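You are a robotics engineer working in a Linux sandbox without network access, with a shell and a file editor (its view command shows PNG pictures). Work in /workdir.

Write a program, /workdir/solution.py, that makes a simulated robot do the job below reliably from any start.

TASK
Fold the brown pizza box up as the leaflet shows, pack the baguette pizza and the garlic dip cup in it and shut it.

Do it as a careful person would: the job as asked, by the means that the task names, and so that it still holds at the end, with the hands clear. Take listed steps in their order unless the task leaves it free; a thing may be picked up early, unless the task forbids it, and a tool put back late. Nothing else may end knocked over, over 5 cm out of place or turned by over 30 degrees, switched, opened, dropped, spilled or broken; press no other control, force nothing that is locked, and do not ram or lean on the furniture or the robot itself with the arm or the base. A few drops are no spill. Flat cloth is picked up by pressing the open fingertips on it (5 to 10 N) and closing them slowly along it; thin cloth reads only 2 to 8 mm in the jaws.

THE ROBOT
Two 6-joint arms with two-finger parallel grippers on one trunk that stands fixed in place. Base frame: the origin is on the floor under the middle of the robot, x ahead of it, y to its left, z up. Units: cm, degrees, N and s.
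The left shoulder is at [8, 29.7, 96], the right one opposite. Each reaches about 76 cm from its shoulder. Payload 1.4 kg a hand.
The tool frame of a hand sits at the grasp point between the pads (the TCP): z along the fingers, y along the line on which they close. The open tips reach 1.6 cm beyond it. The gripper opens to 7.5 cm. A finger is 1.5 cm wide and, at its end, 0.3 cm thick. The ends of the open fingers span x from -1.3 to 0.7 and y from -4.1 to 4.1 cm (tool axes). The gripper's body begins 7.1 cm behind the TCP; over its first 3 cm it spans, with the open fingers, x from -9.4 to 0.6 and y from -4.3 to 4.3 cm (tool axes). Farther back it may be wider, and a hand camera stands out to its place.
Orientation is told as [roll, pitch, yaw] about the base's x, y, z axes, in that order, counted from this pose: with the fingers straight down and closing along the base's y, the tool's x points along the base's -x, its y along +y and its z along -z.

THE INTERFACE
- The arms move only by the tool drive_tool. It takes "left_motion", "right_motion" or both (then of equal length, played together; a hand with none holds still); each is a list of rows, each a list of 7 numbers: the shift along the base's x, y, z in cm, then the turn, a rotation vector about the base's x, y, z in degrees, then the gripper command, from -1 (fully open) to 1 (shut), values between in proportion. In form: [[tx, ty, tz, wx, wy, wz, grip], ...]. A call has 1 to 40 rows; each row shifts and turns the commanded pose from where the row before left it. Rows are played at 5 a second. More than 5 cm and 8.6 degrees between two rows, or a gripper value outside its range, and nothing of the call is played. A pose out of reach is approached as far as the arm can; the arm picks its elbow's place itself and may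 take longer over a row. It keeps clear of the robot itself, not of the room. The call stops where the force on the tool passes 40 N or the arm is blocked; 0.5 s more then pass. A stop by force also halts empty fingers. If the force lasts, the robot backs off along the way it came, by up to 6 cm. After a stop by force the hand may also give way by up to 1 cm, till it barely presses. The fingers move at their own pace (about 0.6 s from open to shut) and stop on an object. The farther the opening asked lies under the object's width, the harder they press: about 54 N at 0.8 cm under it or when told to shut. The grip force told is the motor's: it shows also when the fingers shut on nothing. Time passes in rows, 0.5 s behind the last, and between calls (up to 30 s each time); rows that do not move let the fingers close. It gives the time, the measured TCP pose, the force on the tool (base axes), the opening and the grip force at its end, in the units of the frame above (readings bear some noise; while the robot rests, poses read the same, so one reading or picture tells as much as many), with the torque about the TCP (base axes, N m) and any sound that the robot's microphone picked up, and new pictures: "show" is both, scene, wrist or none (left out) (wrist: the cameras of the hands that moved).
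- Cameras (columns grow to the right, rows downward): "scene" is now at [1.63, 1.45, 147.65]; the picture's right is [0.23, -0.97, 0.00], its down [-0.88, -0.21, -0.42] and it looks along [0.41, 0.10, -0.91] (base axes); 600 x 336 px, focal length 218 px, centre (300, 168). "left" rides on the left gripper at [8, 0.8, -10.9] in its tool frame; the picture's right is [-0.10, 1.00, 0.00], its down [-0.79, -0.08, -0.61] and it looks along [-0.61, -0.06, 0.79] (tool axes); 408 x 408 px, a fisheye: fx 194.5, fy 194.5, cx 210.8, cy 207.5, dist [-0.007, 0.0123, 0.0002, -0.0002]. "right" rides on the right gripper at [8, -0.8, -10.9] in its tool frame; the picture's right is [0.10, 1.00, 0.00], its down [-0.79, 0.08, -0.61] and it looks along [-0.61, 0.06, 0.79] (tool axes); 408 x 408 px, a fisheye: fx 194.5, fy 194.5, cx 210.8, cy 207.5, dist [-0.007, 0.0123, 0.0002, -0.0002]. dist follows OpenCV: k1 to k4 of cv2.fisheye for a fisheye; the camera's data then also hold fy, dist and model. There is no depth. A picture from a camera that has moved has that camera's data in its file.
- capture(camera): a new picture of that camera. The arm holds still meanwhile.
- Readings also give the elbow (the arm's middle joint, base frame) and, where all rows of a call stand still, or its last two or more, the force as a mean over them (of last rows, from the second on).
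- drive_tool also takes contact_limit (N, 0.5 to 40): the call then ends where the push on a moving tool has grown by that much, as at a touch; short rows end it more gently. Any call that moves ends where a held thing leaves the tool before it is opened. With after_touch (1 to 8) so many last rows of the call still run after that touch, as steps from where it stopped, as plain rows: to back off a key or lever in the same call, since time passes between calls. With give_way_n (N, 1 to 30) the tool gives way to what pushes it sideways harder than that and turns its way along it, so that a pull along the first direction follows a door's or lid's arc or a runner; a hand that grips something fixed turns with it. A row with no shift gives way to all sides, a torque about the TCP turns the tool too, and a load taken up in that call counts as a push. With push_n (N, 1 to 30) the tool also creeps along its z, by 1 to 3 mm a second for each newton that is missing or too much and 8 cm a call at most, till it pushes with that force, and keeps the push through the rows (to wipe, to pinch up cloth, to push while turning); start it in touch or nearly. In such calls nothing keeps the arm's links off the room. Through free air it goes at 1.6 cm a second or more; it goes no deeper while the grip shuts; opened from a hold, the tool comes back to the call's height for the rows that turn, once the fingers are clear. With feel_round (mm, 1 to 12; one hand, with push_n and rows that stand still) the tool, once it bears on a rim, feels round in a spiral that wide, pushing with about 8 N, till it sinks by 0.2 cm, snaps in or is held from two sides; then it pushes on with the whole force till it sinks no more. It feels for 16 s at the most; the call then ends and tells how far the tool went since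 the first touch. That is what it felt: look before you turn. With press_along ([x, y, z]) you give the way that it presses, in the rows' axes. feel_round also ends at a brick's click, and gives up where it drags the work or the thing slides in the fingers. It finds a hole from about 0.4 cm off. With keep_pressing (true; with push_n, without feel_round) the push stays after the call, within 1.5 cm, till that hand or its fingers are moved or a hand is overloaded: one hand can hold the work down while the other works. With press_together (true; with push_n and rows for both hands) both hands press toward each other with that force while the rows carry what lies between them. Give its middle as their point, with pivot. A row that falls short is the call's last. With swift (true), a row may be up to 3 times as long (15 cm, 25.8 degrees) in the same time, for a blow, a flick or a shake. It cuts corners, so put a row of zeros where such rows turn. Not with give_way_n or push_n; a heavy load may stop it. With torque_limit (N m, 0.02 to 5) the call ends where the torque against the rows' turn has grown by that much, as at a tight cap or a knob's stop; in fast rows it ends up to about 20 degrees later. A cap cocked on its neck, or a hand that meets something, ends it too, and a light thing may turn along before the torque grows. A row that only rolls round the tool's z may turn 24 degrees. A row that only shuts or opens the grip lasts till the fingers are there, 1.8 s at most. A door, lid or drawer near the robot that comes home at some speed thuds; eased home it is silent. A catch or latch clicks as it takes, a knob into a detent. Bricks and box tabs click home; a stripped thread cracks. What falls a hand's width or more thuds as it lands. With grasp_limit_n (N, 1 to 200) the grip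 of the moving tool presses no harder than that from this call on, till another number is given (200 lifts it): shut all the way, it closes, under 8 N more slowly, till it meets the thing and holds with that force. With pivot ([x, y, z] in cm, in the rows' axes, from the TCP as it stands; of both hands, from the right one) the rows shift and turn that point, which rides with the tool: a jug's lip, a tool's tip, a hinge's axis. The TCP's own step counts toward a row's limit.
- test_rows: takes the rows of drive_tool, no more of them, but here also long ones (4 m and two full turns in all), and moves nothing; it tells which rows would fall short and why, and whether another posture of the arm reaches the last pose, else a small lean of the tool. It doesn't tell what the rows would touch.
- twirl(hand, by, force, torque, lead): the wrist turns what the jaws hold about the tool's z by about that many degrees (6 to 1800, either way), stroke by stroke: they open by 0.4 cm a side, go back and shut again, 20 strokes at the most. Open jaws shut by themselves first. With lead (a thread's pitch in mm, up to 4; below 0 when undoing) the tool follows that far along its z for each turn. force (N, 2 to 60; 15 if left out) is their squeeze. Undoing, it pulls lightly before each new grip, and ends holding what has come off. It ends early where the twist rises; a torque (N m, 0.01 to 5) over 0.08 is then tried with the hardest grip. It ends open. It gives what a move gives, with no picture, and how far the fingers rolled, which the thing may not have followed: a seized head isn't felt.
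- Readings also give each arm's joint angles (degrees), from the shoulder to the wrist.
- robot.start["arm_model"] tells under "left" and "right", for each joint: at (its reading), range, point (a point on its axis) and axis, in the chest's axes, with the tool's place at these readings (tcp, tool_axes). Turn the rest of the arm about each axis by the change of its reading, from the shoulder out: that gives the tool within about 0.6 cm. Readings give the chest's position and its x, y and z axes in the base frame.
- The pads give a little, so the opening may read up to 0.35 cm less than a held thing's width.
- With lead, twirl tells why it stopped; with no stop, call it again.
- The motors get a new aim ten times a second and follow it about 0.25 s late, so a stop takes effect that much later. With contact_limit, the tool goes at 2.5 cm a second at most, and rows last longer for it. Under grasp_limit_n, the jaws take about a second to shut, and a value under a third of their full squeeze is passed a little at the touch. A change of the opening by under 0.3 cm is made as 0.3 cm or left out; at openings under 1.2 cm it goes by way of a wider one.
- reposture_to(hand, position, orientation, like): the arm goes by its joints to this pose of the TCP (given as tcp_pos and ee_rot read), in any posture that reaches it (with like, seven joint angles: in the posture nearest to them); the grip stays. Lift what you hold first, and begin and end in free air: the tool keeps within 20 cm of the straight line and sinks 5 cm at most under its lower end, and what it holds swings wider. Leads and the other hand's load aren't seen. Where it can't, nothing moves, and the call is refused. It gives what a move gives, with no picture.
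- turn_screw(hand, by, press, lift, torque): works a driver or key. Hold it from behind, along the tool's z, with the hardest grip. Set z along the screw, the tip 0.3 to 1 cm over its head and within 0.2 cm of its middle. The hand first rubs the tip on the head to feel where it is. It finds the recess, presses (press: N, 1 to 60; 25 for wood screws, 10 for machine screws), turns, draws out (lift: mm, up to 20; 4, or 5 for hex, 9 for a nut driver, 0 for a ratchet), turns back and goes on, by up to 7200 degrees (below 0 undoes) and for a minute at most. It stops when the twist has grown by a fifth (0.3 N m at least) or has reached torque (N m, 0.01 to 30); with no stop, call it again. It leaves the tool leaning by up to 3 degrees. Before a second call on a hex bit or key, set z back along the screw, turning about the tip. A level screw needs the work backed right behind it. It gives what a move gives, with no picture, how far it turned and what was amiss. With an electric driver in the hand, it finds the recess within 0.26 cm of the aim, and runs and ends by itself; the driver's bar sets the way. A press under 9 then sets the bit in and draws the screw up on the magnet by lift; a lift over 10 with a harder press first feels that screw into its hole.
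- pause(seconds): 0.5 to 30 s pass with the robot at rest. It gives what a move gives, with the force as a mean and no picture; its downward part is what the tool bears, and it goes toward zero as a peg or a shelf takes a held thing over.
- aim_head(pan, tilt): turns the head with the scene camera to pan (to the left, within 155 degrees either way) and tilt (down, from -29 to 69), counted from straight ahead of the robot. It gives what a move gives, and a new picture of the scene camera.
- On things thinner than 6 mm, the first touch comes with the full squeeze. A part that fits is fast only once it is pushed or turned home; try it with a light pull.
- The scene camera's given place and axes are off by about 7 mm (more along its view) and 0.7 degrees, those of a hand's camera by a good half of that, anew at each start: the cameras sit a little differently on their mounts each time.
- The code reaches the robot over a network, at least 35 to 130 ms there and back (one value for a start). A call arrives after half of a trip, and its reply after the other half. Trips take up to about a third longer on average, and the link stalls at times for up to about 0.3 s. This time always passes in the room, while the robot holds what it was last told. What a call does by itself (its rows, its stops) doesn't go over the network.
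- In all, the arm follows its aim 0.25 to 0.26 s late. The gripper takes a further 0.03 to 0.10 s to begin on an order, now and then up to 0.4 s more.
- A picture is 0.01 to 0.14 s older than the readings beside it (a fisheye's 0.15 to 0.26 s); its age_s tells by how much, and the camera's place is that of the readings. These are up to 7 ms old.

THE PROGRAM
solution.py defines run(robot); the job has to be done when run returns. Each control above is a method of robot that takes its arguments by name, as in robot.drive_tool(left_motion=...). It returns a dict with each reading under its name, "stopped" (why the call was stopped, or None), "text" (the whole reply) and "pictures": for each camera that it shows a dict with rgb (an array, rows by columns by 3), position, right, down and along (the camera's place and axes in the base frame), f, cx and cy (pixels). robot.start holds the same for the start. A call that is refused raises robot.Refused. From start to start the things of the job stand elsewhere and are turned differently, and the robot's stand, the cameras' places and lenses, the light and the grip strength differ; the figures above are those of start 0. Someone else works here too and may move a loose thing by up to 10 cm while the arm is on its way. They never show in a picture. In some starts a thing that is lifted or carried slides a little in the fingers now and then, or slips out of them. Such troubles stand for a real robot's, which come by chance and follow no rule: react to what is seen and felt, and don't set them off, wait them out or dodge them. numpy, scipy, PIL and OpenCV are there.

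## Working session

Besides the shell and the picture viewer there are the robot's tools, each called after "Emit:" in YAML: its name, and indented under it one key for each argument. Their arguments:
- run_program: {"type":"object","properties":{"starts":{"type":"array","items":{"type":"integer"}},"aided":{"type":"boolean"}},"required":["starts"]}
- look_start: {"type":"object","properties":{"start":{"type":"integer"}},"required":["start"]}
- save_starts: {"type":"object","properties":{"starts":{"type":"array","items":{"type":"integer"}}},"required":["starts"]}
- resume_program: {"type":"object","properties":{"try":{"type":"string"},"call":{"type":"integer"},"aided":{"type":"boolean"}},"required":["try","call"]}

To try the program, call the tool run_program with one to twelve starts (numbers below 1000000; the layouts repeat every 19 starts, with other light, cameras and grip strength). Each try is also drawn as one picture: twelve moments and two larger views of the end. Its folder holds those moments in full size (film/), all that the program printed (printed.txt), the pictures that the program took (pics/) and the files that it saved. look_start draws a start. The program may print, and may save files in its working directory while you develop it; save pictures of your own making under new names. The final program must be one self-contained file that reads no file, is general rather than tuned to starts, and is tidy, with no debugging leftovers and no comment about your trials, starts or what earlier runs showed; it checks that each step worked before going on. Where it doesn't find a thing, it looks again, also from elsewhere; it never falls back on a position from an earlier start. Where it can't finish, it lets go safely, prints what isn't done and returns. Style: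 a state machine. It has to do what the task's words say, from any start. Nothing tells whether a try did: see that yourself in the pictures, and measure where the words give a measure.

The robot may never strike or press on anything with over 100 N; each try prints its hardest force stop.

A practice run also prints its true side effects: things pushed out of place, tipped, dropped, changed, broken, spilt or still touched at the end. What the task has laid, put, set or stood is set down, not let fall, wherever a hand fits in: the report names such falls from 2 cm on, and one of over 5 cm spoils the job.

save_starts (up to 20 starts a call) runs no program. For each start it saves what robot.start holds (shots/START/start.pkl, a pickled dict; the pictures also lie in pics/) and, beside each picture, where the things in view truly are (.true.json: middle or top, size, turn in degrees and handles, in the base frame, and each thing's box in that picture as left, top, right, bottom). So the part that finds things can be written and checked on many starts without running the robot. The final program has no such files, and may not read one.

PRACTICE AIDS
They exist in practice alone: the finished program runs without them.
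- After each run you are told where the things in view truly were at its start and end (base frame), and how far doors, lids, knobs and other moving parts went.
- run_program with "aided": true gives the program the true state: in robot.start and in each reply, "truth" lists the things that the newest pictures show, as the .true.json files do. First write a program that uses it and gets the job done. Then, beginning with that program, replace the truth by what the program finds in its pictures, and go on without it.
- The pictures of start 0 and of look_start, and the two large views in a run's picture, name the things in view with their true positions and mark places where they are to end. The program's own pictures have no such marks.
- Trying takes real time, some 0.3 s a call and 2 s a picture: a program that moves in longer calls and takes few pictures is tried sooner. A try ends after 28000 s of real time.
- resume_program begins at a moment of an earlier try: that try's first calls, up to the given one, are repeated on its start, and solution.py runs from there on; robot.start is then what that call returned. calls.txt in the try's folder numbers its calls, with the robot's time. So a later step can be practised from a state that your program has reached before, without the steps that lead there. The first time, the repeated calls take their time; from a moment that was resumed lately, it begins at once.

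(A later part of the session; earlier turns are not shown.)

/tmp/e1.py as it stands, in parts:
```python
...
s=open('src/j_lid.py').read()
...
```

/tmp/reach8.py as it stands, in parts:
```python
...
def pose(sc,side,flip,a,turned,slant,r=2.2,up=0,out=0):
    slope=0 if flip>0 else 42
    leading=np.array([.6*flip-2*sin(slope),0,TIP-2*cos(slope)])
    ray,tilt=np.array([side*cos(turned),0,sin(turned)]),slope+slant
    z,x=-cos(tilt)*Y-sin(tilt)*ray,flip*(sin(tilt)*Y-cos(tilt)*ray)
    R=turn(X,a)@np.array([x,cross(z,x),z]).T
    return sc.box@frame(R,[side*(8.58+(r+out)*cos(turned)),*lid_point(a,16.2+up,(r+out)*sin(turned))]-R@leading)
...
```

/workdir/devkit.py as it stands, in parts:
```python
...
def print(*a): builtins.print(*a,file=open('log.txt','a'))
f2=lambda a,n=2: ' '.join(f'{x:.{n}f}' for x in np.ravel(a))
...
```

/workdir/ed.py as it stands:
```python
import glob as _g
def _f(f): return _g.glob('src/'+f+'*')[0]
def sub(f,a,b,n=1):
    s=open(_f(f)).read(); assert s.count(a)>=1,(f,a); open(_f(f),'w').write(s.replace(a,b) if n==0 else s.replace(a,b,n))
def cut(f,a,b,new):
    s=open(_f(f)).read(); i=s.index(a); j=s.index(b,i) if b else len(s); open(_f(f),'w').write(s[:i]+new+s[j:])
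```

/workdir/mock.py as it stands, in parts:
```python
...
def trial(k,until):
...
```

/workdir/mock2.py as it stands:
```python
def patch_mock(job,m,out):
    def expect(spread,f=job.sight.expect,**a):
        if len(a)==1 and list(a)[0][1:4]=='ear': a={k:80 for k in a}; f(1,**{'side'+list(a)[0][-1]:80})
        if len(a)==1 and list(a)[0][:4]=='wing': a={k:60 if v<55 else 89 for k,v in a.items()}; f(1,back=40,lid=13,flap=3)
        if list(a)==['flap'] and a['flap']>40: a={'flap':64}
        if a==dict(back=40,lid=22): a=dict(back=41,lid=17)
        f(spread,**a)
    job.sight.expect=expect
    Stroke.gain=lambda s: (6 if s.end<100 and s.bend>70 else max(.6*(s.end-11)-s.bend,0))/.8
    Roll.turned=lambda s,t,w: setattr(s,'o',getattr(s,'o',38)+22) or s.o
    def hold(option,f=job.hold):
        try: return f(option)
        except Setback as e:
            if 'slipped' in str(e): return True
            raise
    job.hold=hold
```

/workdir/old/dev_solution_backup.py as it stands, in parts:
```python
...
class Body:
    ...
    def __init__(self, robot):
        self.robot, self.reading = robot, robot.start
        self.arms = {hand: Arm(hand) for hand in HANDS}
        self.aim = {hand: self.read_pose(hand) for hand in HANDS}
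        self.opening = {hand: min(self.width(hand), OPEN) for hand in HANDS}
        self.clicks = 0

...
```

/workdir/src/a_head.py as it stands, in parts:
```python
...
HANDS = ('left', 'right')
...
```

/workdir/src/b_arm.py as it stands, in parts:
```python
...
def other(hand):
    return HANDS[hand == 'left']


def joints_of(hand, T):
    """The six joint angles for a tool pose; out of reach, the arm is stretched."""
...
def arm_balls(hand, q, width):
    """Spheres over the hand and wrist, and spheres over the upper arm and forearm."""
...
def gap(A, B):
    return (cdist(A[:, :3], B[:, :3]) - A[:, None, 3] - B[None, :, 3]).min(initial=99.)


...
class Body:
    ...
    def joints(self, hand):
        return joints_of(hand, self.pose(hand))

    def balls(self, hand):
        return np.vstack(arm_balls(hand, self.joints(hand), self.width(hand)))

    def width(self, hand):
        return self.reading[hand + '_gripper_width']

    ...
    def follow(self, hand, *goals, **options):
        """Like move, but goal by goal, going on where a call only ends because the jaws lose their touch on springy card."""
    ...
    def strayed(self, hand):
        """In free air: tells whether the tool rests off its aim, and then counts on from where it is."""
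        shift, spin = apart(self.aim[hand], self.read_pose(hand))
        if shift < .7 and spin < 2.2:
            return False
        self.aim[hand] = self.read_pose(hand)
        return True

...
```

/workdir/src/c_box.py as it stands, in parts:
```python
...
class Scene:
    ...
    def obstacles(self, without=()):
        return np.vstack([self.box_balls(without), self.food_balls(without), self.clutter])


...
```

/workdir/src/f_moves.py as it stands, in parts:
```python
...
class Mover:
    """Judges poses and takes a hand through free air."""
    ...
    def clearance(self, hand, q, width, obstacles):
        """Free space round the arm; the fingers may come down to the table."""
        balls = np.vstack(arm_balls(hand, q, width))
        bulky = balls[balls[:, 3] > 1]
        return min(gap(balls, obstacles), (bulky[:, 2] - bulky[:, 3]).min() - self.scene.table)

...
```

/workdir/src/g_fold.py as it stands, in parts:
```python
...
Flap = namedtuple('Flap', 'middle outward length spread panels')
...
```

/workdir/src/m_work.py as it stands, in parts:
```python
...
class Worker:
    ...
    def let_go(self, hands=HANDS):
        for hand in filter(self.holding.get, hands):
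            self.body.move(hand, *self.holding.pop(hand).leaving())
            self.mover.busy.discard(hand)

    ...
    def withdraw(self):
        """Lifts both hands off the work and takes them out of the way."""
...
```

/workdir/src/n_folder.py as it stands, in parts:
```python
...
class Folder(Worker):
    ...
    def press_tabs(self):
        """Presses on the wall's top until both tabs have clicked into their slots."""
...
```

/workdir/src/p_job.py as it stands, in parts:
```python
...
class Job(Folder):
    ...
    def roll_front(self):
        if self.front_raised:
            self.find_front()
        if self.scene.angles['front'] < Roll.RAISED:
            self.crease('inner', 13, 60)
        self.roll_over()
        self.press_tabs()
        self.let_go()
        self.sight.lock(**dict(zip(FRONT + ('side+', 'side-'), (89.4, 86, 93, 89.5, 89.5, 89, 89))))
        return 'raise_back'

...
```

```bash
cd /workdir && cat src/b_arm.py && cat src/g_fold.py
```

```text
# ---------------------------------------------------------------- the arms

SHOULDER = {'left': np.array([6., 30., 96.]), 'right': np.array([6., -30., 96.])}
UPPER, FORE, FORE_BEND, WRIST, HAND_LEN, HAND_OFF = 26.4, 25.22, 13.76, 7.4, 16.62, 4.41
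JOINT_STIFFNESS = np.radians([80., 80, 80, 10, 10, 10])  # N m per degree
TIP, OPEN = 1.6, 7.5
FINGERS_DOWN = np.diag([-1., 1, -1])
CAMERA_AT = np.array([8., 0, -10.9])
SHUT_FINGERS = np.array([(x, s * (.3 + .28 * up), -up) for up in np.arange(0, 4.5, .25)
                         for x in np.linspace(.6, -.6 - .9 * up, 4) for s in (-1, 1)])  # their hull, from the tip
Links = namedtuple('Links', 'tool axes points')


def other(hand):
    return HANDS[hand == 'left']


def joints_of(hand, T):
    """The six joint angles for a tool pose; out of reach, the arm is stretched."""
    R = T[:3, :3]
    W = T[:3, 3] - R @ [HAND_OFF, 0, HAND_LEN] - SHOULDER[hand]
    q1 = atan(W[1], W[0])
    out, side = np.array([cos(q1), sin(q1), 0]), np.array([-sin(q1), cos(q1), 0])
    across = R[:, 2] @ side
    d = unit(R[:, 2] - across * side)
    k = cross(d, side)
    J = W - WRIST * d - 2 * out
    span = np.hypot(J @ out, J[2])
    bend = np.degrees(np.arccos(np.clip((span ** 2 - UPPER ** 2 - FORE ** 2) / (2 * UPPER * FORE), -1, 1)))
    q2 = atan(J @ out, J[2]) - atan(FORE * sin(bend), UPPER + FORE * cos(bend))
    q3 = bend + FORE_BEND
    q4 = 180 - atan(d @ out, -d[2]) - q2 - q3
    q5 = np.degrees(np.arcsin(np.clip(across, -1, 1)))
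    q6 = atan(R[:, 1] @ k, -R[:, 0] @ k)
    return np.array([q1, q2, q3, q4, q5, q6])


def leeway(q):
    """The least margin to a joint's limit or to the stretched elbow."""
    return min(q[2] - FORE_BEND - 8, 175 - q[2], 88 - abs(q[3]), 88 - abs(q[4]), 118 - abs(q[5]))


def links_of(hand, q):
    """The tool pose and the joints' axes at these joint angles."""
    out, side = np.array([cos(q[0]), sin(q[0]), 0]), np.array([-sin(q[0]), cos(q[0]), 0])
    fore, pitch = q[1] + q[2] - FORE_BEND, 180 - q[1] - q[2] - q[3]
    S = SHOULDER[hand] + 2 * out
    E = S + UPPER * (sin(q[1]) * out + cos(q[1]) * Z)
    J = E + FORE * (sin(fore) * out + cos(fore) * Z)
    d = sin(pitch) * out - cos(pitch) * Z
    W, k = J + WRIST * d, cross(d, side)
    z = cos(q[4]) * d + sin(q[4]) * side
    x = -cos(q[5]) * k + sin(q[5]) * cross(k, z)
    tool = frame(np.array([x, cross(z, x), z]).T, W + HAND_OFF * x + HAND_LEN * z)
    return Links(tool, np.array([Z, side, side, side, k, z]), np.array([SHOULDER[hand], S, E, J, W, W]))


def torques(links, force, at):
    return (np.cross(at - links.points, force) * links.axes).sum(1) / 100


def weight_torques(links):
    _, S, E, J, W, _ = links.points
    total = np.zeros(6)
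    for weight, at, carried_by in ((10, place(links.tool, [-3.5, 0, -12]), 6), (4, W, 4),
                                   (10, (E + 2 * J) / 3, 3), (15, (S + 2 * E) / 3, 2)):
        total[:carried_by] += torques(links, -weight * Z, at)[:carried_by]
    return total


class Arm:
    """Relates where the tool is read to where it truly is.

    The errors are six joint offsets, the mount's tilt (2) and shift (3), the give of the elbow and of the
    wrist under load, the turn (3) and shift (3) of the camera, and six offsets that hold only near one posture.
    """
    USUAL = np.r_[np.zeros(11), .2, .45, np.zeros(12)]
    SPREAD = np.r_[1, 1.5, 1.5, 3, 2, 2, 1, 1, 1, .7, .5, .15, .25, .35, .35, .35, .25, .25, .45, .15, .15, .2, .4, .4, .4]
    CAMERA, PASSING = slice(13, 19), slice(19, 25)

    def __init__(self, hand):
        self.hand = hand
        self.errors = self.USUAL.copy()

    def _mount(self, errors):
        S = SHOULDER[self.hand]
        return frame(np.eye(3), S) @ nudge(np.r_[errors[6:8], 0, errors[8:11]]) @ frame(np.eye(3), -S)

    @staticmethod
    def _give(errors):
        return np.array([0, 0, errors[11], errors[12], errors[12], errors[12]])

    def true_pose(self, read, load=0., errors=None):
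        errors = self.errors if errors is None else errors
        q = joints_of(self.hand, read)
        links = links_of(self.hand, q)
        sag = self._give(errors) * (weight_torques(links) + load)
        bent = links_of(self.hand, q + errors[:6] + errors[self.PASSING] + sag).tool
        return self._mount(errors) @ bent @ inverse(links.tool) @ read

    def command(self, T, force=None, at=None):
        """Joint angles to ask for so that the tool is truly at T and exerts `force` at the point `at`."""
        back = inverse(self._mount(self.errors))
        q = joints_of(self.hand, back @ T)
        links, give = links_of(self.hand, q), self._give(self.errors)
        q = q - self.errors[:6] - self.errors[self.PASSING] - give * weight_torques(links)
        if force is not None:
            q = q + torques(links, force, place(back, at)) * (1 / JOINT_STIFFNESS + give)
        return q


def placed_balls(pose, balls):
    return np.c_[place(pose, balls[:, :3]), balls[:, 3]]


def hand_balls(width):
    """Spheres (x, y, z, radius) in the tool's frame that cover the gripper and its camera."""
    balls = [(x, y, -7.8, 1.3) for x in (-8.2, -5.7, -3.1, -.5) for y in (-3.2, -1.1, 1.1, 3.2)]
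    balls += [(-4.4, 0, z, 3.2) for z in (-10.5, -13, -15.5)]
    balls += [(x, 0, -12, .9) for x in (0, 1.5, 3, 4.5, 6)] + [(8.6, 0, -11.8, 2.2)]
    finger = ((-.7, 1.1, -5.8, 1.4), (-3, 1.1, -5.8, 1.4), (-5.3, 1.1, -5.8, 1.4), (-7.8, 1.1, -6.2, 1.5),
              (-.4, .8, -3.4, 1), (-2.2, .8, -3.4, 1), (-4, .7, -3.6, .9), (-.2, .5, -1.6, .7),
              (-1.4, .5, -1.6, .7), (-2.5, .5, -1.9, .6), (0, .3, -.2, .5), (-1.2, .3, -.2, .5), (0, .15, 1.1, .4))
    balls += [(x, s * (width / 2 + y), z, r) for s in (-1, 1) for x, y, z, r in finger]
    return np.array(balls)


def arm_balls(hand, q, width):
    """Spheres over the hand and wrist, and spheres over the upper arm and forearm."""
    links = links_of(hand, q)
    _, S, E, J, W, _ = links.points
    side, k = links.axes[1], links.axes[4]
    wrist = [[*(J + 1.5 * side), 4], [*(J - 1.5 * side), 4], [*(W + 3.5 * k), 3.8], [*(W + 8 * k), 4.2], [*W, 3.6]]
    knee = E + 6 * (sin(q[1] + q[2] - 90) * cross(side, Z) + cos(q[1] + q[2] - 90) * Z)
    t = np.linspace(0, 1, 6)[:, None]
    return (np.vstack([placed_balls(links.tool, hand_balls(width)), wrist]),
            np.vstack([np.c_[S + t * (E - S), 4.5 + 1.5 * t], np.c_[knee + t * (J - knee), 5.2 - 1.4 * t]]))


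def body_gap(hand, q, width):
    """How far the hand is from the zone that the robot keeps free round its platform, mast and upper arm."""
    balls, arm = arm_balls(hand, q, width)
    platform = np.hypot(np.maximum(balls[:, 0] - 16.5, 0), np.maximum(balls[:, 2] - 89, 0))
    mast = np.hypot(balls[:, 0], balls[:, 1]) - 13
    return min((np.minimum(platform, mast) - balls[:, 3]).min(), gap(balls[:-5], arm[:6])) - .9


def gap(A, B):
    return (cdist(A[:, :3], B[:, :3]) - A[:, None, 3] - B[None, :, 3]).min(initial=99.)


Goal = namedtuple('Goal', 'pose width force at', defaults=[None] * 4)


class Body:
    """Drives the two arms to true poses and keeps the newest readings."""

    def __init__(self, robot):
        self.robot, self.reading = robot, robot.start
        self.arms = {hand: Arm(hand) for hand in HANDS}
        self.aim = {hand: self.read_pose(hand) for hand in HANDS}
        self.opening = {hand: min(self.width(hand), OPEN) for hand in HANDS}
        self.clicks, self.lost_touch = 0, False

    def read_pose(self, hand):
        R = Rotation.from_euler('xyz', self.reading[hand + '_ee_rot'], degrees=True).as_matrix()
        return frame(R @ FINGERS_DOWN, self.reading[hand + '_tcp_pos'])

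    def load(self, hand):
        return (joints_of(hand, self.read_pose(hand)) - joints_of(hand, self.aim[hand])) * JOINT_STIFFNESS

    def pose(self, hand):
        return self.arms[hand].true_pose(self.read_pose(hand), self.load(hand))

    def joints(self, hand):
        return joints_of(hand, self.pose(hand))

    def balls(self, hand):
        return np.vstack(arm_balls(hand, self.joints(hand), self.width(hand)))

    def width(self, hand):
        return self.reading[hand + '_gripper_width']

    def squeeze(self, hand):
        return self.reading[hand + '_grasp_force']

    def _row(self, hand, step):
        return [*map(float, step), float(np.clip(1 - 2 * self.opening[hand] / OPEN, -1, 1))]

    def _rows_to(self, hand, aim, speed, spin):
        step = step_between(self.aim[hand], aim)
        n = int(max(np.linalg.norm(step[:3]) / speed, np.linalg.norm(step[3:]) / spin)) + 1
        self.aim[hand] = aim
        return [self._row(hand, step / n)] * n

    def _play(self, hand, rows, **options):
        """Tells whether all the rows were played."""
        for first in range(0, len(rows), 40):
            self.reading = self.robot.drive_tool(**{hand + '_motion': rows[first:first + 40]}, **options)
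            self._listen()
            short = HANDS if self.reading['stopped'] else [hand] * (hand + ' hand out of reach' in self.reading['text'])
            self.aim.update({each: self.read_pose(each) for each in short})
            if short:
                return False
        return True

    def move(self, hand, *goals, speed=2., spin=7., wait=0, **options):
        """Takes the hand through the goals, and tells whether it got to the last."""
        rows, idle, braced = [], other(hand), self.aim[other(hand)]
        for goal in goals:
            if goal.width is not None:
                self.opening[hand] = goal.width
            aim = self.aim[hand]
            if goal.pose is not None:
                aim = links_of(hand, self.arms[hand].command(goal.pose, goal.force, goal.at)).tool
            rows += self._rows_to(hand, aim, speed, spin)
        if self._play(hand, rows + [self._row(hand, np.zeros(6))] * wait, **options):
            return True
        self.lost_touch = 'left the tool' in self.reading['text']
        if apart(self.aim[idle], braced)[0] > .7:  # a stop slackens the other arm too
            self._play(idle, self._rows_to(idle, braced, 1., 4.))
        return False

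    def follow(self, hand, *goals, **options):
        """Like move, but goal by goal, going on where a call only ends because the jaws lose their touch on springy card."""
        for goal in goals:
            for _ in range(4):
                if self.move(hand, goal, **options):
                    break
                if not self.lost_touch:
                    return False
        return True

    def strayed(self, hand):
        """In free air: tells whether the tool rests off its aim, and then counts on from where it is."""
        shift, spin = apart(self.aim[hand], self.read_pose(hand))
        if shift < .7 and spin < 2.2:
            return False
        self.aim[hand] = self.read_pose(hand)
        return True

    def pause(self, seconds):
        self.reading = self.robot.pause(seconds=seconds)
        self._listen()

    def _listen(self):
        self.clicks += sum(line.count('click') for line in self.reading['text'].split('\n') if line.startswith('heard'))

    def aim_head(self, pan, tilt):
        self.reading = self.robot.aim_head(pan=pan, tilt=tilt)

# ---------------------------------------------------------------- creasing a flap that lies on the table

Flap = namedtuple('Flap', 'middle outward length spread panels')
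FLAPS = {'inner': Flap((0, -14.2), (0, -1), 4.33, 1.9, ('top', 'inner')),
         'flap': Flap((0, 32.), (0, 1), 3.35, 3, ('flap',))}
for _s, _tag in ((1, '+'), (-1, '-')):
    FLAPS['side' + _tag] = Flap((9.05 * _s, 0), (_s, 0), 4.3, 3.5, ('side' + _tag,))
    FLAPS['wing' + _tag] = Flap((8.58 * _s, 23.5), (_s, 0), 3.35, 3, ('wing' + _tag,))


def sprung_from(bend):
    """The angle to which a crease springs back from this bend."""
    return .58 * (bend - 10)


class Stroke:
    """One bend of a flap by one hand.

    The inner fingertip pins the card to the table behind the crease. The outer finger takes the
    flap's edge, and the hand leans inwards about the inner tip while the jaws close. A flat flap
    is lifted by friction alone, so it takes a few strokes, each from the bend that the last one left.
    """

    def __init__(self, box, flap, bend, goal, along, roll, flip, effort=1., most_lean=28.):
        self.length, self.bend, self.roll, self.flip, self.most_lean = flap.length, bend, roll, flip, most_lean
        self.effort, self.choices = effort, (along, roll, flip, effort)
        self.out = box[:3, :3] @ [*flap.outward, 0]
        self.crease = place(box, [*flap.middle, CARD]) + along * cross(Z, self.out)
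        self.flat = bend < 11
        stiff = bend < 4.5 and len(flap.panels) == 1
        self.inset = 1. if stiff else min(6.9 - self.length * cos(bend), self.length * (.8 if bend < 44 else 1.3))
        self.inset = min(self.inset, 2.3) if self.flat else self.inset
        self.lean, self.skew = (-atan(CARD, self.length + self.inset) if self.flat else 0.), 0.
        self.end = min(goal, 30. if stiff else 60. if bend < 18 else 110. if bend < 44 else
                       132. if self.inset < self.length + .5 else 180.)
        self.squeeze = 15. if stiff else 12.
        self.tip = self.crease - self.inset * self.out
        self.last = self.lean, self.start_width()

    def goal(self, lean, width, lift=0., down=0., inward=0., share=0., opening=None):
        """The hand with its inner tip `lift` over its place; the press acts at `share` of the way to the outer tip."""
        R = grip_axes(self.out, -lean - self.skew, self.roll, self.flip)
        across, at = self.flip * R[:, 1], self.tip + lift * Z
        return Goal(frame(R, at + across * width / 2 - TIP * R[:, 2]), width if opening is None else opening,
                    -self.effort * (down * Z + inward * self.out), at + share * width * across)

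    def anchor(self, pose, width):
        """Counts on from where the inner tip has come down; two tips down also tell the hand's true lean."""
        self.tip = place(pose, [0, -self.flip * width / 2, TIP])
        self.inset = (self.crease - self.tip) @ self.out
        if self.flat:
            self.skew = np.clip(atan(self.flip * pose[2, 1], 1) + atan(CARD, width), -3, 3)

    def feel(self, pose, width):
        """With the edge between the jaws, their width tells how far the inner tip is from the crease."""
        self.tip = place(pose, [0, -self.flip * width / 2, TIP])
        self.inset = width + .1 - self.length * cos(self.bend)

    def gain(self):
        """By how much more the flap should stay bent after the stroke."""
        return max(.6 * (self.end - 11) - self.bend, 0)

    def width_at(self, bend, lean):
        if bend - lean < 90:
            return self.length * cos(bend - lean) + self.inset * cos(lean) + CARD / 2 * sin(bend - lean)
        return (self.inset * sin(bend) + CARD) / sin(bend - lean)

    def lean_at(self, bend):
        """The lean at which the flap's edge stays on the same spot of the outer pad."""
        leans = np.linspace(-5, 60, 131)
        overlap = self.length * sin(bend - leans) - self.inset * sin(leans)
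        first = self.length * sin(self.bend - self.lean) - self.inset * sin(self.lean)
        return np.interp(-first, -overlap, leans)

    def start_width(self):
        return min(OPEN, self.width_at(self.bend, self.lean) + .9)

    def hover(self):
        return self.goal(self.lean, self.start_width(), lift=self.length * sin(self.bend) + 1.5)

    def landing(self):
        width = self.start_width()
        return [self.goal(self.lean, width, lift=1), self.goal(self.lean, width),
                self.goal(self.lean, width, down=18, share=.5 if self.flat else 0)]

    def taking(self):
        width = self.width_at(self.bend, self.lean)
        return [self.goal(self.lean, self.start_width(), down=23, inward=4, share=.25 * self.flat),
                self.goal(self.lean, width, down=23, inward=4, share=.25 * self.flat, opening=width - 1.2 * (self.bend < 35))]

    def bending(self):
        goals = []
        for bend in np.r_[[self.bend] * 3 * int(self.bend < 18), np.linspace(self.bend, self.end, 9)[1:]]:
            lean = self.lean_at(bend) if self.bend < 44 else self.most_lean * min(1, (bend - self.bend) / 40)
            if lean > self.most_lean + 2 and self.bend < 18:
                break
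            lean = min(lean, self.most_lean)
            width, over = self.width_at(bend, lean), np.clip((bend - 115) / 35, 0, 1)
            goals.append(self.goal(lean, width, down=26 - 3 * over, inward=(5.5 if self.flat else 4.5) * (1 - .5 * over),
                                   share=-.15 + .85 * over, opening=max(width - (1.3 if self.bend < 18 else .6), 0)))
            self.last, reached = (lean, width), bend
        self.end = reached
        return goals

    def outline(self):
        return [self.landing()[-1], *self.bending()[::-3], self.hover()]

    def leaving(self):
        """The tip keeps the card pinned until the flap has sprung back."""
        lean, width = self.last
        wide = min(OPEN, width + 4.5)
        opening = [self.goal(lean * (1 - .6 * t), width + (wide - width) * t, down=20) for t in (.25, .5, .75, 1, 1)]
        return opening + [self.goal(.4 * lean, wide), self.goal(.2 * lean, wide, lift=self.length + 1.5)]
```

```bash
cd /workdir && cat > /tmp/d6.py <<'EOF'
import sys,traceback
sys.argv=['mock.py','done']
exec(open('mock.py').read())
old=Mover.travel
def travel(s,hand,pose,width=None,may_shoo=True):
    try: return old(s,hand,pose,width,may_shoo)
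    except Setback:
        print(''.join(traceback.format_stack()[-8:]))
        b=s.body
        for h in HANDS: print(h,f2(b.pose(h)[:3,3],1),f2(b.joints(h),0),b.width(h))
        end=joints_of(hand,pose); print('to',f2(pose[:3,3],1),f2(end,0),width,may_shoo,s.busy)
        ob=np.vstack([s.scene.obstacles(), b.balls(other(hand))])
        print('gap end-other',gap(np.vstack(arm_balls(hand,end,7.5)),b.balls(other(hand))),'start clear',s.clearance(hand,b.joints(hand),7.5,ob),'end clear',s.clearance(hand,end,7.5,ob))
        raise
Mover.travel=travel
trial(6,'done')
EOF
python3 /tmp/d6.py
```

```text
  File "<string>", line 2672, in raise_back
  File "<string>", line 2082, in slide_near
  File "<string>", line 44, in slide
  File "<string>", line 2066, in slide
  File "<string>", line 1929, in approach
  File "<string>", line 1130, in make_way
  File "<string>", line 1135, in park
  File "/tmp/d6.py", line 8, in travel
    print(''.join(traceback.format_stack()[-8:]))

left 48.1 10.3 83.8 -17 57 55 73 -9 -76 0.0
right 34.9 8.0 84.4 53 49 65 58 -12 55 7.5
to 22.7 -49.9 103.9 -50 -10 100 70 0 0 None False set()
gap end-other 45.49939745611638 start clear 1.2937574344172695 end clear 17.593157812930116
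6: edge 25.0 -17.0 | slide>40 17 2 | bag 37 -10 50 (3)>54 -6 60 | slide>41 19 -2 | roll -5 -15 | slide>42 11 6 | SETBACK in raise_back: no free way for the right hand [177 calls 631s cpu 11s]
```

```bash
cd /workdir && python3 - <<'EOF'
from ed import *
sub('p_',"""        self.press_tabs()
        self.let_go()
""","""        self.press_tabs()
        self.withdraw()
""")
cut('b_',"    def follow(self","    def strayed(","")
sub('b_',"        self.lost_touch = 'left the tool' in self.reading['text']\n","")
sub('b_',"self.clicks, self.lost_touch = 0, False","self.clicks = 0")
cut('g_',"FLAPS = {","\n\ndef sprung_from","""FLAPS = {'inner': Flap((0, -14.2), (0, -1), 4.33, 1.9, ('top', 'inner')),
         'side+': Flap((9.05, 0), (1, 0), 4.3, 3.5, ('side+',)),
         'side-': Flap((-9.05, 0), (-1, 0), 4.3, 3.5, ('side-',)),
         'flap': Flap((0, 32.), (0, 1), 3.35, 3, ('flap',))}
""")
EOF
grep -n "follow\|lost_touch\|FLAPS" src/*.py devkit.py | cut -c1-160; sed -n 1,14p src/g_fold.py; ./M done
```

```text
src/d_sight.py:114:    FOLDS = slice(4, 18)  # they follow the box's x, y, z and yaw
src/g_fold.py:5:FLAPS = {'inner': Flap((0, -14.2), (0, -1), 4.33, 1.9, ('top', 'inner')),
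src/n_folder.py:17:        return sum(self.scene.angles[panel] for panel in FLAPS[name].panels)
src/n_folder.py:20:        flap, bend = FLAPS[name], self.bend_of(name)
src/n_folder.py:34:        flap, body = FLAPS[name], self.body
src/n_folder.py:59:            self.inspect(FLAPS[name].panels[-1])
src/n_folder.py:281:            before, followed = scene.angles[name], False
src/n_folder.py:288:                    followed = body.width(hand) < .5
src/n_folder.py:298:            if followed and move.end >= goal and scene.angles[name] > wanted - 8:
src/n_folder.py:332:        self.sight.expect(1, **shut.SPRUNG)  # the hands must get clear even if the lid has followed them up

# ---------------------------------------------------------------- creasing a flap that lies on the table

Flap = namedtuple('Flap', 'middle outward length spread panels')
FLAPS = {'inner': Flap((0, -14.2), (0, -1), 4.33, 1.9, ('top', 'inner')),
         'side+': Flap((9.05, 0), (1, 0), 4.3, 3.5, ('side+',)),
         'side-': Flap((-9.05, 0), (-1, 0), 4.3, 3.5, ('side-',)),
         'flap': Flap((0, 32.), (0, 1), 3.35, 3, ('flap',))}


def sprung_from(bend):
    """The angle to which a crease springs back from this bend."""
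    return .58 * (bend - 10)

0: edge 24.0 -17.5 | slide>40 15 2 | bag 42 -3 174 (273)>56 -7 -150 | roll -5 -15 | slide>42 11 6 | bag 56 -7 -150 (16)>41 12 -128 | cup 61 14 0 (1)>47 8 7 [320 calls 1189s cpu 16s]
2: edge 19.5 -18.5 | slide>40 15 2 | bag 30 -2 141 (2)>28 -10 120 | slide>40 17 2 | roll -5 -15 | slide>42 11 6 | bag 28 -10 120 (16)>43 12 142 | cup 58 -12 0 (1)>38 7 7 [327 calls 1238s cpu 20s]
4: edge 24.0 -12.5 | slide>40 15 2 | bag 40 -2 18 (13)>56 -9 0 | slide>40 19 -2 | slide>39 21 6 | roll -5 -15 | slide>42 11 6 | bag 56 -9 0 (16)>41 12 48 | cup 59 -0 0 (1)>46 7 3 [331 calls 1232s cpu 24s]
6: edge 25.0 -17.0 | slide>40 17 2 | bag 37 -10 50 (3)>54 -6 60 | slide>41 19 -2 | roll -5 -15 | slide>42 11 6 | bag 54 -6 60 (16)>40 11 77 | cup 61 -10 0 (3)>47 8 -21 [325 calls 1218s cpu 21s]
8: edge 24.0 -31.0 | slide>40 15 2 | slide>40 13 2 | roll -5 -15 | slide>42 11 6 | slide>44 7 10 | slide>43 13 6 | bag 55 -25 12 (16)>42 14 48 | cup 60 -8 0 (1)>47 9 33 [332 calls 1261s cpu 21s]
10: edge 20.0 -25.0 | slide>40 15 2 | slide>41 17 6 | roll -5 -22 | slide>42 11 6 | bag 29 -17 166 (16)>39 11 117 | cup 46 -22 0 (3)>46 16 5 [315 calls 1183s cpu 17s]
12: edge 35.0 -16.5 | slide>45 15 2 | bag 47 -7 20 (40)>61 -8 30 | roll -5 -22 | slide>45 11 2 | slide>46 9 6 | slide>46 11 6 | bag 61 -8 30 (16)>45 12 48 | cup 66 3 0 (1)>50 7 -27 [335 calls 1283s cpu 22s]
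14: edge 29.5 -26.5 | slide>40 17 2 | slide>40 15 -2 | slide>41 17 -2 | roll -5 -15 | slide>42 11 6 | slide>42 7 10 | slide>41 9 2 | bag 43 -18 150 (16)>40 8 134 | cup 60 -13 0 (1)>45 14 -1 [335 calls 1245s cpu 22s]
16: edge 20.0 -17.0 | slide>40 15 2 | cup 53 -1 0 (29)>30 -11 0 | bag 49 -10 20 (179)>56 -8 30 | slide>40 13 2 | roll -5 -15 | slide>42 11 6 | bag 56 -8 30 (16)>41 12 52 | cup 30 -11 0 (1)>47 8 7 [334 calls 1248s cpu 17s]
18: edge 34.5 -22.5 | slide>44 17 2 | slide>46 17 2 | slide>46 17 -2 | roll -5 -22 | slide>44 11 2 | bag 60 -16 26 (16)>43 12 50 | cup 42 -15 0 (1)>49 8 5 [328 calls 1258s cpu 20s]
1: edge 31.5 -21.0 | slide>41 15 2 | bag 42 -14 46 (100)>42 -18 0 | slide>43 15 6 | roll -5 -22 | slide>42 11 6 | bag 42 -18 0 (16)>42 9 27 | cup 69 -14 0 (3)>37 15 5 [323 calls 1183s cpu 16s]
3: edge 20.0 -22.5 | slide>40 17 2 | roll -5 -15 | slide>42 11 6 | bag 30 -16 4 (16)>41 12 52 | cup 62 -15 0 (1)>47 8 7 [314 calls 1200s cpu 17s]
5: edge 30.5 -18.0 | slide>40 15 2 | bag 44 -9 141 (18)>56 -13 180 | slide>42 17 2 | roll -5 -15 | slide>42 11 6 | bag 56 -13 180 (16)>41 12 -126 | cup 65 -6 0 (1)>47 8 39 [326 calls 1214s cpu 19s]
7: edge 19.0 -16.5 | slide>40 17 2 | bag 38 -2 4 (107)>28 -8 -60 | slide>40 19 2 | roll -5 -15 | slide>42 11 6 | bag 28 -8 -60 (16)>43 12 -38 | cup 39 -14 0 (1)>38 7 7 [329 calls 1255s cpu 20s]
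9: edge 24.0 -22.0 | slide>40 15 2 | bag 39 -13 162 (58)>38 -17 180 | roll -5 -15 | slide>42 11 6 | bag 38 -17 180 (16)>42 9 -151 | cup 61 -10 0 (3)>37 15 7 [318 calls 1173s cpu 18s]
11: edge 24.0 -22.5 | slide>40 15 2 | bag 39 -14 106 (360)>38 -18 180 | roll -5 -15 | slide>42 11 6 | bag 38 -18 180 (16)>42 9 -151 | cup 64 -0 0 (3)>37 15 -23 [317 calls 1173s cpu 18s]
13: edge 31.0 -22.5 | slide>41 15 2 | bag 40 -16 110 (72)>42 -18 180 | slide>42 17 6 | roll -5 -22 | slide>42 11 6 | bag 42 -18 180 (16)>42 9 -155 | cup 64 -11 0 (3)>37 15 3 [325 calls 1180s cpu 19s]
15: edge 23.0 -17.0 | slide>39 15 2 | bag 29 -8 39 (21)>56 -12 0 | cup 46 -5 0 (18)>28 -10 0 | slide>37 15 2 | slide>38 19 10 | roll -5 -15 | slide>42 11 6 | bag 56 -12 0 (16)>41 10 -42 | cup 28 -10 0 (1)>46 16 3 [343 calls 1286s cpu 31s]
17: edge 23.0 -23.0 | slide>40 15 2 | bag 34 -10 176 (74)>34 -18 180 | slide>38 15 2 | slide>37 13 2 | slide>37 13 6 | slide>38 17 6 | slide>39 15 6 | roll -3 -22 | slide>42 11 6 | bag 34 -18 180 (16)>42 9 -155 | cup 60 -12 0 (3)>37 15 -27 [352 calls 1334s cpu
```

```bash
cd /workdir && cat devkit.py
```

```text
# ---- dev only
import pickle, os, builtins, time
def print(*a): builtins.print(*a,file=open('log.txt','a'))
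f2=lambda a,n=2: ' '.join(f'{x:.{n}f}' for x in np.ravel(a))
SHORT={'left side':'side-','right side':'side+','left front ear':'fear-','right front ear':'fear+','left back ear':'bear-','right back ear':'bear+','front wall':'front','wall top':'top','inner wall':'inner','back wall':'back','lid':'lid','left lid wing':'wing-','right lid wing':'wing+','lid flap':'flap'}
class Spy:
    """wraps the robot: counts calls, keeps truth, prints oddities"""
    def __init__(s,robot,n=0):
        s.r=robot; s.n=n; s.Refused=robot.Refused; s.start=robot.start; s.ang={}; s.T={}; s.t=0; s.take(robot.start)
    def take(s,r):
        t=r.get('truth') or []; s.t=r.get('t',s.t)
        if isinstance(t,dict): t=t['things']
        for a in t:
            n=a['name'].replace('brown pizza box ',''); s.T[n]=a
            if n in SHORT: s.ang[SHORT[n]]=a['now']
    def box(s):
        b=s.T.get('brown pizza box')
        return frame(turn(Z,b['yaw']),[*b['centre'][:2],74]) if b else np.eye(4)
    def __getattr__(s,k):
        f=getattr(s.r,k)
        def g(**a):
            B=s.box(); r=f(**a); s.n+=1; s.take(r); d=step_between(B,s.box())
            if np.hypot(*d[:2])>.4 or abs(d[5])>2: print(f'  #{s.n} box moved',f2(d[[0,1,5]],1))
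            for l in r.get('text','').split('\n'):
                if k!='capture' and l and not l.startswith(('t:','left_','right_','chest','head','left joints','right joints','stops so','picture')): print(f'  #{s.n} !',l[:110])
            return r
        return g
SPY=None
_observe=Sight.observe
def observe(self,shot,*a,**k):
    before=self.state.copy(),self.doubt.copy(),dict(self.postures); t=time.time()
    ok=_observe(self,shot,*a,**k); s=SPY
    if s is None: return ok
    v=shot.view
    if KEEP: pickle.dump(dict(pic=v.lens,camera=v.camera,rest=shot[1:],before=before,after=self.state.copy(),mounts=self.mounts,ang=dict(s.ang),T=dict(s.T),food=dict(self.scene.food)),open(f'shot_{s.n:04d}.pkl','wb'))
    d=step_between(s.box(),self.scene.box)
    off=' '.join(f'{n}={self.scene.angles[n]:.0f}/{s.ang[n]:.0f}~{self.spread(n):.0f}' for n in s.ang if abs(self.scene.angles[n]-s.ang[n])>3)
    if VERBOSE or not ok or off!=getattr(self,'off',''): print(f'  #{s.n} see {v.camera[0]} {"ok" if ok else "NO"}',f2(d[[0,1,2,5]],1) if s.T else '',off)
    self.off=off
    return ok
Sight.observe=observe; KEEP=True; VERBOSE=True
def state(keys=None):
    s=SPY; old=vars(s).get('old',{}); s.old=dict(s.ang)
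    keys=keys.split() if keys else [k for k,v in s.ang.items() if abs(v-old.get(k,0))>1.5]
    return f"#{s.n} "+' '.join(f'{k}={s.ang[k]:.0f}' for k in keys)
def wrap(cls,name,before=None,after=None):
    f=getattr(cls,name)
    def g(self,*a,**k):
        if before: before(self,*a,**k)
        r=f(self,*a,**k)
        if after: after(self,r,*a,**k)
        return r
    setattr(cls,name,g)
def xyy(T): return f2([T[0,3],T[1,3],atan(T[1,0],T[0,0])],1)
wrap(Worker,'slide',lambda s,st: print('SLIDE',xyy(s.scene.box),'->',xyy(st)),lambda s,r,st: print('  slid',xyy(s.scene.box)))
wrap(Worker,'plan_slide',None,lambda s,r,st: print('  slide from',xyy(s.scene.box),r and (r.hand,f2(r.move.grip[:2,3],0),f2(r.move.grip[:3,1],1),f2(r.move.grip[:3,2],1))))
def foodtruth(n):
    t=SPY.T.get({'cup':'garlic dip cup','baguette':'baguette pizza'}[n]); return f2([*t['centre'],t['yaw'],t['tilt']],1) if t else ''
wrap(Worker,'pick',lambda s,h,n,c: print('CARRY',h,n,xyy(c.start),'->',xyy(c.end),'true',foodtruth(n)))
wrap(Worker,'see_food',None,lambda s,r,h,n,**k: print(f'  #{SPY.n} food',n,k or '',r is not None and xyy(r),'true',foodtruth(n)))
wrap(Worker,'check_held',lambda s,h,n: print(f'  #{SPY.n} held',h,s.body.width(h),s.body.squeeze(h),f2(s.body.pose(h)[:3,2],1),'true',foodtruth(n)))
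wrap(Stroke,'anchor',None,lambda s,r,p,w: print(f'STROKE #{SPY.n} t{SPY.t:.0f} from {s.bend:.0f} end {s.end:.0f}',f2(s.choices,1),f'inset {s.inset:.2f} z {s.tip[2]-s.crease[2]:.2f} skew {s.skew:.1f}'))
wrap(Stroke,'feel',None,lambda s,r,p,w: print(f'  felt {s.inset:.2f}'))
wrap(Stroke,'gain',lambda s: vars(s).get('told') or (print('  ->',state()),setattr(s,'told',1)))
def save(tag,job):
    body=job.body; r,rd=body.robot,body.reading; body.robot=body.reading=None
    class P(pickle.Pickler):
        def reducer_override(self,o):
            if isinstance(o,type) and o.__name__ in globals() and globals()[o.__name__] is o: return eval,('__import__("builtins").CLASSES["%s"]'%o.__name__,)
            return NotImplemented
    P(open(f'state_{SPY.n}.pkl','wb')).dump((SPY.n,SPY.ang,SPY.T,tag,job)); body.robot,body.reading=r,rd
    print(f'=== {tag} at #{SPY.n} t={SPY.t:.0f}',state())
def begin(robot,run=None):
    global SPY,JOB
    SPY=Spy(robot); builtins.CLASSES=globals()
    if robot.start['t']==0: JOB=Job(SPY); return JOB,'survey'
    def miss(r):
        j=pickle.load(open(f'/workdir/runs/{r[0]}/state_{r[1]}.pkl','rb'))[4]
        return sum(np.linalg.norm(j.body.aim[h][:3,3]-robot.start[h+'_tcp_pos']) for h in HANDS)+abs(float([l.split()[1] for l in open(f'/workdir/runs/{r[0]}/calls.txt') if l.split()[0]==str(r[1])][0])-robot.start['t'])/5
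    if isinstance(run,list): run=min(run,key=miss)
    SPY.n,SPY.ang,SPY.T,tag,JOB=pickle.load(open(f'/workdir/runs/{run[0]}/state_{run[1]}.pkl','rb')); SPY.take(SPY.start)
    vars(JOB).setdefault("misses",Counter()); JOB.body.robot,JOB.body.reading=SPY,SPY.start; vars(JOB.scene).setdefault('packed',set(getattr(JOB,'packed',())))
    return JOB,tag
class Until(Exception): pass
def go(robot,until,run=None):
    job,st=begin(robot,run)
    def after(s,r):
        save(r,s)
        if r==until!='done': raise Until
    for n in STEPS+('recover',): wrap(Job,n,None,after)
    try: job.work(st); print('END',f't={SPY.t:.0f}',state(' '.join(SPY.ang)))
    except Until: pass
    except Exception as e: oops(e); return None
    return job
def away(): SPY.aim_head(pan=150,tilt=-25)
def oops(e):
    import traceback
    print('CRASH',repr(e),' < '.join(f'{f.name}: {f.line[:70]}' for f in traceback.extract_tb(e.__traceback__)[::-1][:3]))
wrap(Folder,'sweep_ear',None,lambda s,r,e,*a: print('EAR',e,state()))
import re
ROLLING=[0]
wrap(Folder,'roll_over',lambda s: ROLLING.__setitem__(0,1))
wrap(Folder,'press_tabs',None,lambda s,r: ROLLING.__setitem__(0,0))
def _tell(b,r,h,*a,**k):
    if ROLLING[0] and JOB.holding and JOB.step=='roll_front':
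        T=inverse(SPY.box())@b.pose(h)
        print('   R',h[0],re.sub('[a-z+-]+=','',state('front top inner')),'|',re.sub(r'#\S+|[a-z+-]+=','',state('side+ side- fear+ fear-')),'tip',f2(place(T,[0,0,TIP]),1),'lean',f2(atan(T[1,2],-T[2,2]),0),'w',b.width(h),b.squeeze(h),'F',f2(b.force(h),0),'c',b.clicks)
wrap(Body,'_play',None,_tell)
wrap(Folder,'plan_ridge',None,lambda s,r,av,l,*a: l<0 and print('  RIDGE',a,r and r.move.spot[0]))
_hold=Worker.hold
def hold(self,o):
    try: return _hold(self,o)
    except Setback as e: print('  hold:',e); raise
Worker.hold=hold
def _shut_tell(b,r,h,*a,**k):
    if SHUTTING[0] and (JOB.holding or SHUTTING[0]>1):
        SHUTTING[0]=2; B=SPY.box(); T=inverse(B)@b.pose('left'); H=inverse(B)@b.pose('right'); w=b.width('left')
        tips=sorted([place(T,[0,s*w/2,TIP]) for s in (-1,1)],key=lambda p:p[1])
        print('   S',h[0],re.sub('[a-z+-]+=','',state('back lid flap')),'box',xyy(B),'front',f2(tips[0],1),'rear',f2(tips[1][1:],1),'sq',b.squeeze('left'),'F',f2(b.force('left'),0),'| hold',f2(place(H,[0,0,TIP]),1),'F',f2(b.force('right'),0))
SHUTTING=[0]
wrap(Folder,'shut_lid',lambda s: SHUTTING.__setitem__(0,1),lambda s,r: SHUTTING.__setitem__(0,0))
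wrap(Body,'_play',None,_shut_tell)
_reconsider=Sight.reconsider
def reconsider(self,shot,g):
    global SPY
    s,SPY=SPY,None; before=self.state.copy(),self.doubt.copy(),dict(self.postures)
    ok=_reconsider(self,shot,g); SPY=s; v=shot.view
    pickle.dump(dict(pic=v.lens,camera=v.camera,rest=shot[1:],before=before,after=self.state.copy(),mounts=self.mounts,ang=dict(s.ang),T=dict(s.T),food=dict(self.scene.food)),open(f'shot_{s.n:04d}.pkl','wb'))
    print(f'  #{s.n} find',ok,f2(step_between(s.box(),self.scene.box)[[0,1,2,5]],1),' '.join(f'{n}={self.scene.angles[n]:.0f}/{s.ang[n]:.0f}' for n in s.ang if abs(self.scene.angles[n]-s.ang[n])>4 and n not in self.locked))
    return ok
Sight.reconsider=reconsider
EARING=[None]
wrap(Folder,'sweep_ear',lambda s,e,*a: EARING.__setitem__(0,e),lambda s,r,*a: EARING.__setitem__(0,None))
def _ear_tell(b,r,h,*a,**k):
    e=EARING[0]
    if e and TELL_EARS and JOB.holding and h not in JOB.holding:
        T=inverse(SPY.box())@b.pose(h)
        print('   E',h[0],state(e+' side'+e[-1]),'est',f2([JOB.scene.angles[e],JOB.scene.angles['side'+e[-1]]],0),'tip',f2(place(T,[0,0,TIP]),1),'z',f2(T[:3,2],2),'x',f2(T[:3,0],1),'F',f2(b.force(h),0))
wrap(Body,'_play',None,_ear_tell); TELL_EARS=False
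wrap(Worker,'reseat',None,lambda s,r,h: print('  reseat',f2(s.holding[h].spot,1),'bears',f2(s.holding[h].bearing(s.body.pose(h)),1)))
Body.force=lambda s,h: np.array(s.reading[h+'_force'])
```

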